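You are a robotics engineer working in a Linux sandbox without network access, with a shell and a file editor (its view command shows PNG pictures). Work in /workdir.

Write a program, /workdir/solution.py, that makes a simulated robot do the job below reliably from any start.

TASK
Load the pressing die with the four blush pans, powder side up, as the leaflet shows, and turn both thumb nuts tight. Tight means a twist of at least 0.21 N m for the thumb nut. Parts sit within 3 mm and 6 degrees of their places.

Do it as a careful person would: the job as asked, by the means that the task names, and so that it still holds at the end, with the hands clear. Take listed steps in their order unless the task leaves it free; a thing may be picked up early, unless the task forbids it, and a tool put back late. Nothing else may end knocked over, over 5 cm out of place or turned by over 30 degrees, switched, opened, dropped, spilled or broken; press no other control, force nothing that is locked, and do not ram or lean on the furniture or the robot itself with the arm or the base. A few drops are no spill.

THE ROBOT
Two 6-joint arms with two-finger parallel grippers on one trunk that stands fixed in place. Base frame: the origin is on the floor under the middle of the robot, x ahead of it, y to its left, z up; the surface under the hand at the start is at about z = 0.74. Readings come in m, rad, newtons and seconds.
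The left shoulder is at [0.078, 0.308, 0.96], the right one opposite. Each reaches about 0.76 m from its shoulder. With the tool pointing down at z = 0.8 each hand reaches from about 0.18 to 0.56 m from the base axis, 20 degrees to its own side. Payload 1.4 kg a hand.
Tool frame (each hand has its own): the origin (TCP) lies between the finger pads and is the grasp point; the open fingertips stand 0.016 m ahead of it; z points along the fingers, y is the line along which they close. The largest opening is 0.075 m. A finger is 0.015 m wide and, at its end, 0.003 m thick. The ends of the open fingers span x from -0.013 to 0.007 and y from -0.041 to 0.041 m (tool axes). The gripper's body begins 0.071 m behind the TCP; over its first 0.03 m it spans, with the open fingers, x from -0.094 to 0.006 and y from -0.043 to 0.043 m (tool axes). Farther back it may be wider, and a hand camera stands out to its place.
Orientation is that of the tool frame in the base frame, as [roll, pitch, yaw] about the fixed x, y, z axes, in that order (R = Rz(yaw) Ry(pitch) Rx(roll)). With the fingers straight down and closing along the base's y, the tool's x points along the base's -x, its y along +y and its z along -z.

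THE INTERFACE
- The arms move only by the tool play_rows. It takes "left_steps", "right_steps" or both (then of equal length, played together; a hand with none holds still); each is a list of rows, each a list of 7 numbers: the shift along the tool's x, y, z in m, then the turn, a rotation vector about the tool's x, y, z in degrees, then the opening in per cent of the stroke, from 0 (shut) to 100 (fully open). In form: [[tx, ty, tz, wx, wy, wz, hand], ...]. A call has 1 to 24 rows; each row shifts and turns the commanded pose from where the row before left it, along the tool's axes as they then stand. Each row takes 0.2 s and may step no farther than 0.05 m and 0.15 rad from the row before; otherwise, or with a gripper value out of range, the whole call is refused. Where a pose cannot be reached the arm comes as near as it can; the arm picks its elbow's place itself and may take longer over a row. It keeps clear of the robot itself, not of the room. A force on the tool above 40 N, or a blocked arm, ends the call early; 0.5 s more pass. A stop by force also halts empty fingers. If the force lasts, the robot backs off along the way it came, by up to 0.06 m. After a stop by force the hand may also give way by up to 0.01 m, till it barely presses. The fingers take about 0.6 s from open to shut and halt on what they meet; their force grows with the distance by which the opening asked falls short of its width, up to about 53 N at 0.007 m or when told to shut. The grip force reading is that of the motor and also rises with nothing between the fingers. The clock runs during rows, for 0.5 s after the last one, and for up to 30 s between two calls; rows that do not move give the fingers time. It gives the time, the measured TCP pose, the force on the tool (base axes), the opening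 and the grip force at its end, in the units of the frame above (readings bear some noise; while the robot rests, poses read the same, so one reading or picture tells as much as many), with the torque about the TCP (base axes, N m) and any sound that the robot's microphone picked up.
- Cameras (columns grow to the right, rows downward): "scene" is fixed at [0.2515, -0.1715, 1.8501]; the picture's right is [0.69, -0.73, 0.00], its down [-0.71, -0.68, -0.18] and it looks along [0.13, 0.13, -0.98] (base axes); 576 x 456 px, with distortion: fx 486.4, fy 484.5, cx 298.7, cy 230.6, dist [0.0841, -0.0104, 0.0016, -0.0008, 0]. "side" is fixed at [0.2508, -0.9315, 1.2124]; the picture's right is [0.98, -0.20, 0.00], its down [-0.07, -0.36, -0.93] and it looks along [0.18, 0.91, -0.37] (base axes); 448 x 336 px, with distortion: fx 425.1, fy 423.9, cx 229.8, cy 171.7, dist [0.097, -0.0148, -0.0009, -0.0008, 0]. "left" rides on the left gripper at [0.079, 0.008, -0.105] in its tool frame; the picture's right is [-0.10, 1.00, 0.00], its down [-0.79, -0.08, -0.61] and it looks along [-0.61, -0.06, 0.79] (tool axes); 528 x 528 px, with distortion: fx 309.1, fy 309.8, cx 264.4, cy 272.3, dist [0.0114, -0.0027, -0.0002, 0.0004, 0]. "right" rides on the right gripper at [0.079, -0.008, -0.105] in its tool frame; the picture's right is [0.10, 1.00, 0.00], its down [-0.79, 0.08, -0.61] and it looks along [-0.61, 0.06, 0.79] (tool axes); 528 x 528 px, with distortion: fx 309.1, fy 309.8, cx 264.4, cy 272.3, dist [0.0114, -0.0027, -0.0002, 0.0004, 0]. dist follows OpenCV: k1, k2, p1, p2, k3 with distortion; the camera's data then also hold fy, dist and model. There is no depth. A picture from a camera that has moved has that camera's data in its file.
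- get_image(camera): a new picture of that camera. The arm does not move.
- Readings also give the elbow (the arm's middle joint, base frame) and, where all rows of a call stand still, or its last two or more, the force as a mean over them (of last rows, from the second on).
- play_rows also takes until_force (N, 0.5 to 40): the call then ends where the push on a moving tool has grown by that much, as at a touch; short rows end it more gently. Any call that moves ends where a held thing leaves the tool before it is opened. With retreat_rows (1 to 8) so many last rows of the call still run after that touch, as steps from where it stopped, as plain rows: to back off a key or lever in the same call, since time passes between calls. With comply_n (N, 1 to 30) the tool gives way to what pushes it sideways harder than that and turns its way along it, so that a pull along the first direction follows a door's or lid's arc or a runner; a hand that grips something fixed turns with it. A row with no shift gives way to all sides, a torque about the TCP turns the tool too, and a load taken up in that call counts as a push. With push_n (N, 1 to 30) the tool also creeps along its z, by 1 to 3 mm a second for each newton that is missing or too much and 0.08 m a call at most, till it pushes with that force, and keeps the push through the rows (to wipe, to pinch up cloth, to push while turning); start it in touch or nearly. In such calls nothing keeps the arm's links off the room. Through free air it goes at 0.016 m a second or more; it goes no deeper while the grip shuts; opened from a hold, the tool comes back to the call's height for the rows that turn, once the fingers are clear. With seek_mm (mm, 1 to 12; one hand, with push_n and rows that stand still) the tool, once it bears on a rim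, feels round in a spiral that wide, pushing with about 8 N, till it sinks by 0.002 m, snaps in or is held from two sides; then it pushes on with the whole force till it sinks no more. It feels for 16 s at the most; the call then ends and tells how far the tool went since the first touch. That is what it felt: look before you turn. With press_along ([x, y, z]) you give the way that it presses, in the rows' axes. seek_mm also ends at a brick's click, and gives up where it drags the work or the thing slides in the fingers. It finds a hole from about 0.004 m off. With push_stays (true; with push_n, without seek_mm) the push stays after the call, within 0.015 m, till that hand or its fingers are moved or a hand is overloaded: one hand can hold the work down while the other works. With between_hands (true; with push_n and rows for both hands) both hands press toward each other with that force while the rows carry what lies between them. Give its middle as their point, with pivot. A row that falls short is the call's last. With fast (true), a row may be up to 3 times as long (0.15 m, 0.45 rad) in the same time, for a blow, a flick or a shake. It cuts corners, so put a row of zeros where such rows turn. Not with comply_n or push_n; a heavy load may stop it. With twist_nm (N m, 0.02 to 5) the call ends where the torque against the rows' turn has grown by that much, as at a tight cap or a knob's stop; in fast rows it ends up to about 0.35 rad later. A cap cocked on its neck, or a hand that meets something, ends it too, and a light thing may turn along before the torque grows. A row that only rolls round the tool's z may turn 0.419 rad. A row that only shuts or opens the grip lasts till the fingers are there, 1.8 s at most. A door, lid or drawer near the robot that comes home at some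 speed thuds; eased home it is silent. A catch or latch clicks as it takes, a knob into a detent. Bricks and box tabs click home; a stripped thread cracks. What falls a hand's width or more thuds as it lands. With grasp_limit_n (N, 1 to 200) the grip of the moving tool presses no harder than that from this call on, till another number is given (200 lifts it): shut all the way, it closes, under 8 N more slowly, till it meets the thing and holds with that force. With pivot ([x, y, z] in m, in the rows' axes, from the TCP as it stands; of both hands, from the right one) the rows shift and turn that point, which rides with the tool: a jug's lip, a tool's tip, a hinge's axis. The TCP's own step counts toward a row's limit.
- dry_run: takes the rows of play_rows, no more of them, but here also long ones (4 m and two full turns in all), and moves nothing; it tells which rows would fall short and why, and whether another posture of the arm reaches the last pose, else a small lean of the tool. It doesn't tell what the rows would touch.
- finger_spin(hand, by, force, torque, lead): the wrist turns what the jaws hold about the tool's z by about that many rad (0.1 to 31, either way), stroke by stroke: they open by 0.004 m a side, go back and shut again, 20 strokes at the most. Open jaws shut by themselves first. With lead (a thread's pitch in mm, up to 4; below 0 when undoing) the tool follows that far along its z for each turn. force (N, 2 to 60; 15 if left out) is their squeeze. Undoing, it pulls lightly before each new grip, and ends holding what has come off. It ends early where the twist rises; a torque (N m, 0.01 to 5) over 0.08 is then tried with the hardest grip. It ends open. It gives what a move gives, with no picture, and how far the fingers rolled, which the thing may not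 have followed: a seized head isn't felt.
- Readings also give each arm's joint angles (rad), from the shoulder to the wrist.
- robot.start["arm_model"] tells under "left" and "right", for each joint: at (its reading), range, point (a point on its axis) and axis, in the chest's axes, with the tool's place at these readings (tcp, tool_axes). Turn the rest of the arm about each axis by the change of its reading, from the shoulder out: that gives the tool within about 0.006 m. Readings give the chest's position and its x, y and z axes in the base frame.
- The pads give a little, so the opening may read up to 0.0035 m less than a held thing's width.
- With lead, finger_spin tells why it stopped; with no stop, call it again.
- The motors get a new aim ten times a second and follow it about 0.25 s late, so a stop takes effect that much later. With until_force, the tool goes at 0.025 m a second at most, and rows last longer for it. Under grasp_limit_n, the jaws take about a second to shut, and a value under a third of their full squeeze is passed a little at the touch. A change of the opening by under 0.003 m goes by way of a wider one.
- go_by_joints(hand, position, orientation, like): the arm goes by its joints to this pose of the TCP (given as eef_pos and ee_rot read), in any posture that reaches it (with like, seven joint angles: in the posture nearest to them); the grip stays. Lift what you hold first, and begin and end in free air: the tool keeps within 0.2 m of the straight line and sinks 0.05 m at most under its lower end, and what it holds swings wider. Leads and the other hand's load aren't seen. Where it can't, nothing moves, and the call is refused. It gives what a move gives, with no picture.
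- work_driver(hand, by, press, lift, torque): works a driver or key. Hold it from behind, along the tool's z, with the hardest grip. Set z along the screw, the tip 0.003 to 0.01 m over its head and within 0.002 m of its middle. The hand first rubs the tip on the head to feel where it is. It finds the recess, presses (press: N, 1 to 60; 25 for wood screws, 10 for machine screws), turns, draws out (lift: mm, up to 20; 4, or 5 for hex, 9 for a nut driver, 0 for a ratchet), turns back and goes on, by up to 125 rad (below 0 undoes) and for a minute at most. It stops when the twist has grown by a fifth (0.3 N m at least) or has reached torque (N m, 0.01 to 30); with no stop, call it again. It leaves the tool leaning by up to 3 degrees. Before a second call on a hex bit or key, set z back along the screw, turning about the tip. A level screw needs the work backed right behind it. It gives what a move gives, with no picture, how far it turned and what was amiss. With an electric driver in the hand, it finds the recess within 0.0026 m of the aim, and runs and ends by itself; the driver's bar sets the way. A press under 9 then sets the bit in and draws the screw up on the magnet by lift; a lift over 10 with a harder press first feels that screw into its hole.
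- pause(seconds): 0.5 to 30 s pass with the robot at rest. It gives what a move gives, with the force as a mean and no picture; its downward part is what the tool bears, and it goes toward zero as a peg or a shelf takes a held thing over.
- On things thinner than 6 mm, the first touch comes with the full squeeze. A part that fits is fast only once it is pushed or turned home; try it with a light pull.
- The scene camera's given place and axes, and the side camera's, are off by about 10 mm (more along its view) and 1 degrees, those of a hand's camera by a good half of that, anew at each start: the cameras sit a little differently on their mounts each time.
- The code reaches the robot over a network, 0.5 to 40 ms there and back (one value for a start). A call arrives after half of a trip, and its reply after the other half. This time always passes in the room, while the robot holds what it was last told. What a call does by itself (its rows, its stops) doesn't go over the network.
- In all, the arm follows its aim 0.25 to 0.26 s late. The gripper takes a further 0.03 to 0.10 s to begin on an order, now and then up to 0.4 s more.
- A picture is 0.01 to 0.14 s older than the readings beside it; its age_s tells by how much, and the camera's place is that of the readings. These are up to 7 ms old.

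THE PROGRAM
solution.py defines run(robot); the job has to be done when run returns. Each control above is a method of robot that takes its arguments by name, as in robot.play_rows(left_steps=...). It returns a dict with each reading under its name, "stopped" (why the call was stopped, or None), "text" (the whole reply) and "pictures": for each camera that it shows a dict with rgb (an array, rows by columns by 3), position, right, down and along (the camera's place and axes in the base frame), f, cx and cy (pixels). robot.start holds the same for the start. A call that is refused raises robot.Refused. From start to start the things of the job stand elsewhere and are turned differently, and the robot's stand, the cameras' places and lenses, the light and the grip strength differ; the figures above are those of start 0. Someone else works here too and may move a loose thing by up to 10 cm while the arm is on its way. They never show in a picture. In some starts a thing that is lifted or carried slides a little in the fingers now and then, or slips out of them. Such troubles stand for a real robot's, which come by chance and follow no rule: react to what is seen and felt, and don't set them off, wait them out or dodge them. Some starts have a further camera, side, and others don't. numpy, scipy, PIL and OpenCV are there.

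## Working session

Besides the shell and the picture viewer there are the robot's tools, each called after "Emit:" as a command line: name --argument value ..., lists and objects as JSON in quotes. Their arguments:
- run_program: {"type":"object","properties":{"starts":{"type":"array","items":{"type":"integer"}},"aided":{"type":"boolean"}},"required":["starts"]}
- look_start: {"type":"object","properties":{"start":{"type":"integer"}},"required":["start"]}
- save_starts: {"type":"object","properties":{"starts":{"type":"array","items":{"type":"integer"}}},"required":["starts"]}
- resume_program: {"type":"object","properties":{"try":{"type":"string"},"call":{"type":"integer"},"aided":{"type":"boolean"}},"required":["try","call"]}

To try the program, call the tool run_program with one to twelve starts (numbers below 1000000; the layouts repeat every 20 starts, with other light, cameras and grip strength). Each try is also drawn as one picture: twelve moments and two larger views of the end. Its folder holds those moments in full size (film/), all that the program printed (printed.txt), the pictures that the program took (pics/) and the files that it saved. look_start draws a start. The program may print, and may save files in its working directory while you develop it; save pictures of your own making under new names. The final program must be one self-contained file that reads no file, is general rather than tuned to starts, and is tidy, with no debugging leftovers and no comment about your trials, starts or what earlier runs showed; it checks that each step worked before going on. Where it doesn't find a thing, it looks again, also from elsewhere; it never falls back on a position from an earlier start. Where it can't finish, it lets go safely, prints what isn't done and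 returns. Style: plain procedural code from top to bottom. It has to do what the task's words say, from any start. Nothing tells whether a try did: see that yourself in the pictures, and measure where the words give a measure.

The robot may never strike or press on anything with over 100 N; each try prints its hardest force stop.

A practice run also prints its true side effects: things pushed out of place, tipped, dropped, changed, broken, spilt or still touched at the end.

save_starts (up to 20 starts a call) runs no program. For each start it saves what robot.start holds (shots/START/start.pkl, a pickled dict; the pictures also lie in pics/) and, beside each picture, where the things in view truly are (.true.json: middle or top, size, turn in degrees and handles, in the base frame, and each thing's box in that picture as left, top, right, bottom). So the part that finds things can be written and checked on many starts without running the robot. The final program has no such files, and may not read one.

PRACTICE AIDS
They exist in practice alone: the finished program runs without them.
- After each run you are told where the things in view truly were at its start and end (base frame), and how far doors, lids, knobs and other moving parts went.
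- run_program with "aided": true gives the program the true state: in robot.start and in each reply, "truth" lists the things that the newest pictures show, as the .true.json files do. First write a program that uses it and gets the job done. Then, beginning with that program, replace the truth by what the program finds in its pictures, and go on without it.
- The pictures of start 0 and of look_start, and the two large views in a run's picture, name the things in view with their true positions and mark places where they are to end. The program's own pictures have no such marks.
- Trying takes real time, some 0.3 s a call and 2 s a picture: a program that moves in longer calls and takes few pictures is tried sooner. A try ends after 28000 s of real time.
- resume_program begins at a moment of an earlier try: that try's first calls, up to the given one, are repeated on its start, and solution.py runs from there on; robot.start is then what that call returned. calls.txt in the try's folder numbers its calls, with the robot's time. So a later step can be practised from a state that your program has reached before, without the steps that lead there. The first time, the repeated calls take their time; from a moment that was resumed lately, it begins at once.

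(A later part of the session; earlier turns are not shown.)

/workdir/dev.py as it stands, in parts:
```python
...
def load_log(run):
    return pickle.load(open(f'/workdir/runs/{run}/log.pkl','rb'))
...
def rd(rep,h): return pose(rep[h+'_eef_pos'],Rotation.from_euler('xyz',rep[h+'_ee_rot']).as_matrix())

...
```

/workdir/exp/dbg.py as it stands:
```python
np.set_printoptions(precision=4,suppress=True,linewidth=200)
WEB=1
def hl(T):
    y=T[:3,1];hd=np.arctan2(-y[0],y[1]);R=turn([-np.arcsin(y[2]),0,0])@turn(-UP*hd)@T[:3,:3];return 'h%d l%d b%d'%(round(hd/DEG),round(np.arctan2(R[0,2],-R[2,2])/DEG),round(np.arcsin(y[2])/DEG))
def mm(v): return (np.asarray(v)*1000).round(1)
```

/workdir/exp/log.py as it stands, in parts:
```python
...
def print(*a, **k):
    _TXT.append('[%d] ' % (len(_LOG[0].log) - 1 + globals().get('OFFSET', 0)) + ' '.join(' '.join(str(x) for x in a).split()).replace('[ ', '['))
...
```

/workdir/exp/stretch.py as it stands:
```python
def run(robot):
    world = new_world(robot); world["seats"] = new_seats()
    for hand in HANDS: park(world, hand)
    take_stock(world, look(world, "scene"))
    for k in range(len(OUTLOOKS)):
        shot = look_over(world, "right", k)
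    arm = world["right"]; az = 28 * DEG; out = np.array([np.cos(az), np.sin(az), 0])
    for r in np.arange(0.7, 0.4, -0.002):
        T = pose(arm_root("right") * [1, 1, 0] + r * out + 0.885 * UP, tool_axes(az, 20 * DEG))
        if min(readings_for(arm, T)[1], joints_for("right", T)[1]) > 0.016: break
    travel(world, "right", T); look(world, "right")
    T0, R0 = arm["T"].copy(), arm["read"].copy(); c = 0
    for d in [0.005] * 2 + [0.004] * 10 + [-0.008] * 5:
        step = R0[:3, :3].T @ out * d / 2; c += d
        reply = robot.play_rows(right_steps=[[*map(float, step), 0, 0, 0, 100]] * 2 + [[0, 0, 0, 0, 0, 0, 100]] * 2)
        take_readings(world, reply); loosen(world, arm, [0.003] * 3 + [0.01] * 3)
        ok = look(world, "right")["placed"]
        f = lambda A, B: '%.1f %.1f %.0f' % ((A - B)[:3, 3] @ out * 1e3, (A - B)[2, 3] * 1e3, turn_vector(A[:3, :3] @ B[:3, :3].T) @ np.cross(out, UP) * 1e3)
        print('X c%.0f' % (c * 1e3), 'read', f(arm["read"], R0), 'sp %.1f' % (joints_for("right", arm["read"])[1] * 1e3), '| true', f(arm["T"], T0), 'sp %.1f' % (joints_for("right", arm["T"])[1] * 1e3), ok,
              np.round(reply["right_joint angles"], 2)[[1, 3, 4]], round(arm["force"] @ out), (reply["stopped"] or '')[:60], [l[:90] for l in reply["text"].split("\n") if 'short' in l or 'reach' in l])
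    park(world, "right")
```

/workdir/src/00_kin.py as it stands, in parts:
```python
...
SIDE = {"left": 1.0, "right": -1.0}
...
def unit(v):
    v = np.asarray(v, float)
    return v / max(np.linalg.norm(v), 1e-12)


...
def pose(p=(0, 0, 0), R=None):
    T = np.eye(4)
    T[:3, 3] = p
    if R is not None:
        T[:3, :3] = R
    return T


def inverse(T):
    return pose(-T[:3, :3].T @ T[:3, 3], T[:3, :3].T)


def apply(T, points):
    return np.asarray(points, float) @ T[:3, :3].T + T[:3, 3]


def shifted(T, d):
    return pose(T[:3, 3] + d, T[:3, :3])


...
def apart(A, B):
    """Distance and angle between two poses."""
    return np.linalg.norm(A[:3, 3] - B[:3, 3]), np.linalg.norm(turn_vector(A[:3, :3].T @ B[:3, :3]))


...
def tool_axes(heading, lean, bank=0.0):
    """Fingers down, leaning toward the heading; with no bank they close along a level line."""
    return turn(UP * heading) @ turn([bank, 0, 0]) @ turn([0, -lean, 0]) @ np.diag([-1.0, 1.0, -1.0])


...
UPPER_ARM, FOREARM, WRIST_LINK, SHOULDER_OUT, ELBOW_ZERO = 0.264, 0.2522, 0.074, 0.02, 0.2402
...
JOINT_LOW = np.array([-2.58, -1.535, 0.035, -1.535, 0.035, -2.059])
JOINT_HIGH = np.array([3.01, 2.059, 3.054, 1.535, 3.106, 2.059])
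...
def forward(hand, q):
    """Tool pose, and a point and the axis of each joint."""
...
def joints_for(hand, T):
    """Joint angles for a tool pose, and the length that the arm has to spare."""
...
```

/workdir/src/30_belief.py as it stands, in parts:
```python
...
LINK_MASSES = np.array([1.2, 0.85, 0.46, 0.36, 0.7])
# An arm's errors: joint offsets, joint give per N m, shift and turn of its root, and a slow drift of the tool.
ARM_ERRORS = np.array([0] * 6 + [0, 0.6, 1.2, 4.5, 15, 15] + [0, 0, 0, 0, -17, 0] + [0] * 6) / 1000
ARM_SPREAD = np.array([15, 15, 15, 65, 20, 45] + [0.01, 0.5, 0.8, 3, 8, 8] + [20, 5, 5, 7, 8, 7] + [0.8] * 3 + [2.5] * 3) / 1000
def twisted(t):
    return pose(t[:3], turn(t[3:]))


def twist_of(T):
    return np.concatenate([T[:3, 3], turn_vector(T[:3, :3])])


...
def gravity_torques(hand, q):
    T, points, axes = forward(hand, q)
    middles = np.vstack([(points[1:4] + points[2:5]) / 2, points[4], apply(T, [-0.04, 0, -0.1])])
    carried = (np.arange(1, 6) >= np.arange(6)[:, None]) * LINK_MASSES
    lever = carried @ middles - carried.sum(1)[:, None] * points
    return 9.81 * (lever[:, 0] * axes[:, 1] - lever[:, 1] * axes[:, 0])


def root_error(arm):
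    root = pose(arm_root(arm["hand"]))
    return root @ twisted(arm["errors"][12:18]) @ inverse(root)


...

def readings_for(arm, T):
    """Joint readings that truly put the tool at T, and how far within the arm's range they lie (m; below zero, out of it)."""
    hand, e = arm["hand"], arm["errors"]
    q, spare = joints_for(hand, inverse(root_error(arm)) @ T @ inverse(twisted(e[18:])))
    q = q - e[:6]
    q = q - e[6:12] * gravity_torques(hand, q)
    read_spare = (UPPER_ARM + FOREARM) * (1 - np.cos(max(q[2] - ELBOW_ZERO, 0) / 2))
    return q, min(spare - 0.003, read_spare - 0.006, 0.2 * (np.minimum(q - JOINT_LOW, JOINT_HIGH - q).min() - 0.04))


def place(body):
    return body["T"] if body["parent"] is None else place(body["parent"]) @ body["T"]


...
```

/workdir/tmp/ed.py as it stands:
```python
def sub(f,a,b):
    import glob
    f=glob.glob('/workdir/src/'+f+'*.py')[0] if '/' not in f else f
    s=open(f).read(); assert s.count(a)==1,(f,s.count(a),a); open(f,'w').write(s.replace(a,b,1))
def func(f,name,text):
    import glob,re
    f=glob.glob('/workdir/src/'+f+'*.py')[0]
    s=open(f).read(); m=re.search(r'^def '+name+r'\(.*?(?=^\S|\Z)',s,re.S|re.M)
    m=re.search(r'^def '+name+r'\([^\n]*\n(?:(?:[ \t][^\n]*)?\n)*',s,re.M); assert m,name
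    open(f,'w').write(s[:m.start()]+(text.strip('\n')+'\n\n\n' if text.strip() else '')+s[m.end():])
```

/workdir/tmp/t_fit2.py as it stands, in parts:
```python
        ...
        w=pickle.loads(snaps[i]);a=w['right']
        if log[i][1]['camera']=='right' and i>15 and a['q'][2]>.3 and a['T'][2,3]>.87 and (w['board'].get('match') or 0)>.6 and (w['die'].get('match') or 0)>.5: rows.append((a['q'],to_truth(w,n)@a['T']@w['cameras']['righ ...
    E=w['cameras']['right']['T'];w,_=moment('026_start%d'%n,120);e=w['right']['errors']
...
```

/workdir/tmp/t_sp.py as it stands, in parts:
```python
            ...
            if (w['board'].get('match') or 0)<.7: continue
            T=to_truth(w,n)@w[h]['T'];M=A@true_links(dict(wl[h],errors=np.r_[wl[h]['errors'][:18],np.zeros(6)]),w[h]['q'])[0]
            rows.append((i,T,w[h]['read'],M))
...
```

```bash
cd /workdir && export OMP_NUM_THREADS=1; sed -i "s/and a\['q'\]\[2\]>.3 and/and (a['q'][2]>.4 or i<36) and/; s/ and (w\['board'\].get('match') or 0)>.6 and (w\['die'\].get('match') or 0)>.5//" tmp/t_fit2.py; grep -v " X " runs/027_start61/out.txt | sed -n 12,34p | grep look | cut -c1-120 | tail -8; python3 tmp/t_fit2.py
```

```text
[23] look right doubt 7.5 [('boa', 0.46), ('die', 0.76), ('nes', 0.97), ('gui', 0.97), ('pre', 0.95)]
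[25] look right doubt 7.5 [('boa', 0.39), ('die', 0.75), ('nes', 0.96), ('gui', 0.96), ('pre', 0.95)]
[27] look right doubt 7.5 [('boa', 0.46), ('die', 0.75), ('nes', 0.94), ('gui', 0.96), ('pre', 0.96)]
[29] look right doubt 7.5 [('boa', None), ('die', 0.8), ('nes', 0.96), ('gui', 0.96), ('pre', 1.0)]
[31] look right doubt 7.5 [('boa', None), ('die', 0.79), ('nes', 0.98), ('gui', 0.93), ('pre', 0.99)]
[33] look right doubt 7.5 [('boa', None), ('die', 0.8), ('nes', 0.95), ('gui', 0.94), ('pre', 1.0)]
[35] look right doubt 7.5 [('boa', None), ('die', 0.55), ('nes', None), ('gui', 0.43), ('pre', 0.45)]
[37] look right doubt 10.3 [('boa', None), ('die', 0.57), ('nes', None), ('gui', 0.28), ('pre', 0.52)]
60 14 [-15.2  -7.3   4.9  -0.1  -4.3   0.6]
0.001 1 [ -3.2 -67.3] 2.6 [1.7 1.5 1.  0.4 1.4 2.6 9.7 5.8 5.8 1.5 1.6 1.  1.1 0.9]
0.005 1 [ -5.8 -52.4] 2.5 [1.5 1.3 0.8 0.2 1.6 2.6 9.6 5.1 5.2 1.7 1.7 0.9 1.2 1. ]
0.01 1 [-16.2   1.2] 2.0 [0.7 0.4 0.2 0.3 0.9 3.4 8.4 4.2 4.3 1.  2.2 0.7 0.8 0.7]
0.015 1 [18.   2.7] 2.0 [0.8 0.4 0.3 0.3 0.8 3.3 8.9 4.7 4.8 0.8 1.9 0.5 0.6 0.5]
0.02 1 [21.5  5.7] 2.1 [0.7 0.4 0.5 0.6 0.4 4.  8.1 5.6 5.7 0.5 1.7 0.5 0.4 0.4]
0.005 0.1 [-16.8 -20.9] 3.0 [1.7 1.5 1.2 1.1 0.9 4.  9.  6.6 6.7 0.9 2.6 1.7 1.9 2. ]
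0.01 0.1 [   3.  -137.7] 2.8 [1.7 2.  2.1 2.1 1.3 3.  6.1 7.8 7.9 0.7 1.2 0.9 0.7 1.5]
0.01 0.2 [ 18.  -38.9] 2.6 [1.2 1.2 1.2 1.2 0.7 4.  7.3 6.9 7.  0.7 1.6 1.  0.8 1. ]
0.01 0.3 [-21.8   4.8] 2.6 [1.  0.8 0.6 0.9 1.1 6.  7.4 5.8 5.9 1.  2.5 1.3 1.3 1.5]
0.02 0.3 [ 16.9 -69.5] 2.7 [1.3 1.5 1.7 1.9 1.3 3.6 6.3 7.7 7.8 1.  1.1 0.9 0.7 1.3]
61 6 [ 10.7   0.5   1.2   1.2 -14.3  -0.7]
0.001 1 [12.2  0.5] 0.4 [0.7 0.2 0.5 0.1 0.5 0.6]
0.005 1 [12.6  1.5] 0.5 [0.7 0.2 0.6 0.1 0.5 0.6]
0.01 1 [13.9  3.8] 0.5 [0.8 0.3 0.6 0.2 0.6 0.7]
0.015 1 [15.5  5.6] 0.7 [0.9 0.3 0.6 0.4 0.9 0.8]
0.02 1 [17.   5.7] 0.8 [1.1 0.4 0.6 0.6 1.1 1.1]
0.005 0.1 [16.8  1.5] 0.9 [1.2 0.6 0.7 0.4 0.9 1.7]
0.01 0.1 [ 16.9 -40.8] 1.8 [1.6 1.1 1.4 1.2 1.1 4.4]
0.01 0.2 [17.6  2.4] 0.9 [1.2 0.5 0.7 0.5 1.  1.7]
0.01 0.3 [15.6  4.2] 0.7 [1.  0.4 0.6 0.3 0.8 1.1]
0.02 0.3 [20.8 -3.4] 1.3 [1.4 0.6 0.9 1.  1.4 2.4]
```

```bash
cd /workdir && export OMP_NUM_THREADS=1
python3 - <<'E'
exec(open('tmp/ed.py').read())
func('30','true_links','''
def stretch(arm, points):
    """The line from shoulder to knuckle: its direction, the length it has to spare, and a measure of its error.

    The arm falls short along this line by that measure over the spare length."""
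    line = points[3] - points[1]
    error = (apply(root_error(arm), points[3]) - points[3]) @ unit(line)
    return unit(line), UPPER_ARM + FOREARM - np.linalg.norm(line) + LEAST_SPARE, error * (error + 2 * LEAST_SPARE) / 4


def true_links(arm, q):
    """True tool pose, joint points and joint axes at these joint readings."""
    e, B = arm["errors"], root_error(arm)
    T, points, axes = forward(arm["hand"], q + e[:6] + e[6:12] * gravity_torques(arm["hand"], q))
    way, spare, error = stretch(arm, points)
    return B @ shifted(T, -way * error / spare) @ twisted(e[18:]), apply(B, points), axes @ B[:3, :3].T
''')
func('30','readings_for','''
def readings_for(arm, T):
    """Joint readings that truly put the tool at T, and how far within the arm's range they lie (m; below zero, out of it)."""
    hand, e = arm["hand"], arm["errors"]
    T = inverse(root_error(arm)) @ T @ inverse(twisted(e[18:]))
    q, spare = joints_for(hand, T)
    way, _, error = stretch(arm, forward(hand, q)[1])
    spare, least = spare + LEAST_SPARE, 2 * np.sqrt(max(error, 0))
    kept = max((max(spare, least) + np.sqrt(max(spare, least) ** 2 - 4 * error + 1e-12)) / 2, 2 * LEAST_SPARE)
    q = joints_for(hand, shifted(T, (spare - kept) * way))[0] - e[:6]
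    q = q - e[6:12] * gravity_torques(hand, q)
    return q, min(spare - max(least, 0.002) - 0.005, 0.2 * (np.minimum(q - JOINT_LOW, JOINT_HIGH - q).min() - 0.04))
''')
sub('30','# An arm\'s errors:','LEAST_SPARE = 0.0012\n# An arm\'s errors:')
E
cat > tmp/t_fit3.py <<'E'
exec(open('/workdir/dev.py').read())
D=pickle.load(open('tmp/sp.pkl','rb'));out=[]
for key in [k for k in D if k[0][0]!='x'][int(sys.argv[1])::2]:
    h=key[1];qs=[];Ts=[]
    for r in D[key]:
        q=joints_for(h,r[2])[0]
        if all(np.linalg.norm(q-o)>(.25 if q[2]>.8 else .08) for o in qs): qs.append(q);Ts.append(r[1])
    sp=np.r_[ARM_SPREAD[:18],[.001]*3,[.005]*3]
    def res(e): return np.array([twist_of(inverse(T)@true_links(dict(hand=h,errors=e),q)[0])*[1,1,1,.15,.15,.15] for q,T in zip(qs,Ts)])
    s=least_squares(lambda z:np.r_[res(ARM_ERRORS+z*sp).ravel()/.0008,z],np.zeros(24),loss='soft_l1',f_scale=2,max_nfev=8);e=ARM_ERRORS+s.x*sp
    arm=dict(hand=h,errors=e);st=load_log(key[0])[0][0][2];R=rd(st,h);o=[]
    for P in (R,pose([.45,.15*SIDE[h],.82],tool_axes(0,0))):
        o+=list((true_links(arm,joints_for(h,P)[0])[0]-P)[:3,3])
    back=max(apart(true_links(arm,readings_for(arm,T)[0])[0],T)[0] for T in Ts if readings_for(arm,T)[1]>-.004)
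    print(key[0][-2:],h[0],len(qs),mm(np.linalg.norm(res(e),axis=1).mean()),mm(back),mm(e[[3,4,5,12,13,14,15,16,17]]).round().astype(int),mm(o).round().astype(int))
E
python3 tmp/t_fit3.py 0 > tmp/o1.txt 2>&1 & python3 tmp/t_fit3.py 1 > tmp/o2.txt 2>&1; wait; cat tmp/o1.txt tmp/o2.txt
```

```text
60 l 6 1.1 0.1 [-49   3  28 -15   1   6   1  -9   0] [-1  6  6 -2 -4  3]
61 l 28 1.2 0.1 [ -6 -19  24  -2   2   0   3 -19   1] [-1  0  2 -1  1  1]
62 l 35 1.4 0.0 [-32 -13  11  -7   3   3   4 -17   1] [-4 -4  0 -2  1  0]
63 l 31 1.2 0.0 [ 16 -11  17   4   1   0   1 -12   1] [0 1 2 0 2 2]
66 l 7 0.9 0.0 [ -3 -20 -55  -2   0   0   3 -15   1] [0 2 2 0 1 1]
68 l 6 0.7 0.0 [-16  12   6  -6  -1   1   2 -12   0] [-1  2  3  0 -2  1]
73 l 27 1.2 0.0 [  6   1  -7   1  -1   0   4 -16   0] [-1  0  1  0  1  1]
78 l 26 1.3 0.0 [ 72   5  28  18   4  -4   4 -19   0] [ 1 10  0  0  8  1]
42 l 21 0.9 0.1 [-32 -12  12  -5   1   2   5 -17   1] [-1 -2  1  0 -1  1]
45 l 35 1.2 0.0 [ 48   5  32  11   1  -2   1 -21   0] [0 3 2 0 5 1]
47 l 25 1.0 0.0 [28 12 -6  8 -1  0  3 -8  0] [1 4 1 0 3 2]
60 r 7 1.2 0.0 [-88  -1  45 -19  -4   4   2  -8   1] [-2  4  2 -4  6  2]
61 r 28 1.3 0.0 [ 47  13  -6  13   3   2  -1 -14  -1] [ 0 -5  2 -1 -6  2]
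62 r 9 1.0 0.1 [ 30 -22  32   8  -2   2  -3 -10  -1] [ 0  7  1 -4 -4  1]
63 r 17 1.0 0.0 [-27 -14   0  -6   0   1  -2 -15  -1] [-2 -2  1 -1  0  1]
66 r 8 0.8 0.0 [-23  -9  87  -4  -6   1  -4 -13   0] [ 0 -4  1  0  0  1]
68 r 9 0.8 0.1 [-26  16  23  -4  -1   0  -1 -15   1] [0 0 0 0 0 0]
73 r 21 1.0 0.0 [ 65 -11   9  12  -2  -6  -2 -16  -1] [ 0  7  1 -1 -6  2]
78 r 19 1.1 0.0 [  2   6 -27   0   2   0  -3 -11   0] [-2  1  2 -1 -1  1]
42 r 12 1.4 0.1 [ 61 -20  30   8  -3  -8   3 -22  -1] [-5 -7  1 -2 -6  2]
45 r 16 1.3 0.0 [ 58  12 -34  16   2   0  -4 -19   0] [ 1  6  2  0 -8  1]
47 r 23 1.2 0.0 [ -2 -27 -11   0  -1   0  -2  -9  -2] [ 0  0  0  0 -2  1]
```

```bash
cd /workdir && wc -l src/*.py && cat build.sh && cat src/00_kin.py src/10_cam.py
```

```text
   133 src/00_kin.py
    37 src/10_cam.py
    94 src/20_shapes.py
   106 src/25_parts.py
   225 src/30_belief.py
   166 src/40_edges.py
   346 src/45_search.py
   153 src/50_motion.py
   118 src/55_look.py
   198 src/60_grasp.py
   122 src/65_handle.py
   141 src/70_insert.py
   157 src/75_nuts.py
   133 src/80_run.py
  2129 total
#!/bin/bash
cd /workdir; cat src/*.py exp/dbg.py "$@" exp/log.py > solution.py; python3 -m py_compile solution.py
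import functools
import itertools

import cv2
import numpy as np
from scipy.linalg import block_diag
from scipy.spatial import cKDTree
from scipy.spatial.transform import Rotation

HANDS = ("left", "right")
SIDE = {"left": 1.0, "right": -1.0}
UP = np.array([0.0, 0.0, 1.0])
DEG = np.pi / 180


# ---------------------------------------------------------------- poses

def unit(v):
    v = np.asarray(v, float)
    return v / max(np.linalg.norm(v), 1e-12)


def turn(w):
    """Rotation matrix of a rotation vector."""
    return cv2.Rodrigues(np.asarray(w, float))[0]


def turn_vector(R):
    return Rotation.from_matrix(R).as_rotvec()


def pose(p=(0, 0, 0), R=None):
    T = np.eye(4)
    T[:3, 3] = p
    if R is not None:
        T[:3, :3] = R
    return T


def inverse(T):
    return pose(-T[:3, :3].T @ T[:3, 3], T[:3, :3].T)


def apply(T, points):
    return np.asarray(points, float) @ T[:3, :3].T + T[:3, 3]


def shifted(T, d):
    return pose(T[:3, 3] + d, T[:3, :3])


def blend(A, B, s):
    w = turn_vector(B[:3, :3] @ A[:3, :3].T)
    return pose(A[:3, 3] + s * (B[:3, 3] - A[:3, 3]), turn(s * w) @ A[:3, :3])


def apart(A, B):
    """Distance and angle between two poses."""
    return np.linalg.norm(A[:3, 3] - B[:3, 3]), np.linalg.norm(turn_vector(A[:3, :3].T @ B[:3, :3]))


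def wrap(a):
    return (a + np.pi) % (2 * np.pi) - np.pi


def tool_axes(heading, lean, bank=0.0):
    """Fingers down, leaning toward the heading; with no bank they close along a level line."""
    return turn(UP * heading) @ turn([bank, 0, 0]) @ turn([0, -lean, 0]) @ np.diag([-1.0, 1.0, -1.0])


# ---------------------------------------------------------------- arm model

UPPER_ARM, FOREARM, WRIST_LINK, SHOULDER_OUT, ELBOW_ZERO = 0.264, 0.2522, 0.074, 0.02, 0.2402
WRIST_TO_TCP = np.array([0.044, 0.0, 0.1663])
JOINT_LOW = np.array([-2.58, -1.535, 0.035, -1.535, 0.035, -2.059])
JOINT_HIGH = np.array([3.01, 2.059, 3.054, 1.535, 3.106, 2.059])


def arm_root(hand):
    return np.array([0.06, 0.3 * SIDE[hand], 0.96])


def forward(hand, q):
    """Tool pose, and a point and the axis of each joint."""
    s = SIDE[hand]
    out = np.array([np.cos(q[0]), -s * np.sin(q[0]), 0.0])
    n = np.array([-out[1], out[0], 0.0])
    a, b, c = q[1], q[1] + q[2] - ELBOW_ZERO, q[1] + q[2] + q[3]
    shoulder = arm_root(hand) + SHOULDER_OUT * out
    elbow = shoulder + UPPER_ARM * (np.sin(a) * out + np.cos(a) * UP)
    knuckle = elbow + FOREARM * (np.sin(b) * out + np.cos(b) * UP)
    d = np.sin(c) * out + np.cos(c) * UP
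    e = np.sin(c) * UP - np.cos(c) * out
    wrist = knuckle + WRIST_LINK * d
    swing, roll = s * (q[4] - np.pi / 2), -s * q[5]
    z = np.cos(swing) * d + np.sin(swing) * n
    y = np.cos(swing) * n - np.sin(swing) * d
    R = np.column_stack([np.sin(roll) * y - np.cos(roll) * e, np.cos(roll) * y + np.sin(roll) * e, z])
    points = np.array([arm_root(hand), shoulder, elbow, knuckle, wrist, wrist])
    return pose(wrist + R @ WRIST_TO_TCP, R), points, np.array([-s * UP, n, n, n, s * e, -s * z])


def jacobian(hand, q):
    T, points, axes = forward(hand, q)
    return np.vstack([np.cross(axes, T[:3, 3] - points).T, axes.T])


def joints_for(hand, T):
    """Joint angles for a tool pose, and the length that the arm has to spare."""
    s = SIDE[hand]
    x, z = T[:3, 0], T[:3, 2]
    wrist = T[:3, 3] - T[:3, :3] @ WRIST_TO_TCP - arm_root(hand)
    azimuth = np.arctan2(wrist[1], wrist[0])
    out = np.array([np.cos(azimuth), np.sin(azimuth), 0.0])
    n = np.array([-out[1], out[0], 0.0])
    c = np.pi - np.arctan2(z @ out, -z[2])
    d = np.sin(c) * out + np.cos(c) * UP
    e = np.sin(c) * UP - np.cos(c) * out
    r, h = wrist @ out - SHOULDER_OUT - WRIST_LINK * np.sin(c), wrist[2] - WRIST_LINK * np.cos(c)
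    span = np.hypot(r, h)
    bend = np.arccos(np.clip((span ** 2 - UPPER_ARM ** 2 - FOREARM ** 2) / (2 * UPPER_ARM * FOREARM), -1, 1))
    a = np.arctan2(r, h) - np.arctan2(FOREARM * np.sin(bend), UPPER_ARM + FOREARM * np.cos(bend))
    swing = np.arcsin(np.clip(z @ n, -1, 1))
    y = np.cos(swing) * n - np.sin(swing) * d
    roll = np.arctan2(x @ y, -x @ e)
    q = [-s * azimuth, a, bend + ELBOW_ZERO, c - a - bend - ELBOW_ZERO, np.pi / 2 + s * swing, -s * roll]
    return np.array(q), UPPER_ARM + FOREARM - span


def reachable(hand, T, spare=0.006, margin=0.05):
    q, left_over = joints_for(hand, T)
    return left_over >= spare and bool(np.all(q > JOINT_LOW + margin) and np.all(q < JOINT_HIGH - margin))


# ---------------------------------------------------------------- cameras

def project(lens, points):
    """Pixels of points that are given in the camera's own axes."""
    f, fy, cx, cy, k1, k2, p1, p2, k3 = lens
    z = np.maximum(points[..., 2], 1e-4)
    x, y = np.clip(points[..., 0] / z, -1.5, 1.5), np.clip(points[..., 1] / z, -1.5, 1.5)
    r2 = x * x + y * y
    gain = 1 + r2 * (k1 + r2 * (k2 + r2 * k3))
    return np.stack([cx + f * (x * gain + 2 * p1 * x * y + p2 * (r2 + 2 * x * x)),
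                     cy + fy * (y * gain + 2 * p2 * x * y + p1 * (r2 + 2 * y * y))], -1)


def sight_lines(lens, pixels):
    """Directions of pixels in the camera's own axes."""
    K = np.array([[lens[0], 0, lens[2]], [0, lens[1], lens[3]], [0, 0, 1]])
    xy = cv2.undistortPoints(np.asarray(pixels, float).reshape(-1, 1, 2), K, np.array(lens[4:])).reshape(-1, 2)
    return np.column_stack([xy, np.ones(len(xy))])


def lens_of(picture):
    dist = list(picture.get("dist", [])) + [0.0] * 5
    return (picture["f"], picture.get("fy", picture["f"]), picture["cx"], picture["cy"], *dist[:5])


def stated_pose(picture):
    axes = np.column_stack([picture["right"], picture["down"], picture["along"]])
    return pose(picture["position"], Rotation.from_matrix(axes).as_matrix())


def sample(image, pixels):
    pixels = np.asarray(pixels, np.float32)
    if pixels.ndim == 2:
        return sample(image, pixels[None])[0]
    return cv2.remap(image, pixels[..., 0], pixels[..., 1], cv2.INTER_LINEAR, borderMode=cv2.BORDER_REPLICATE)
```

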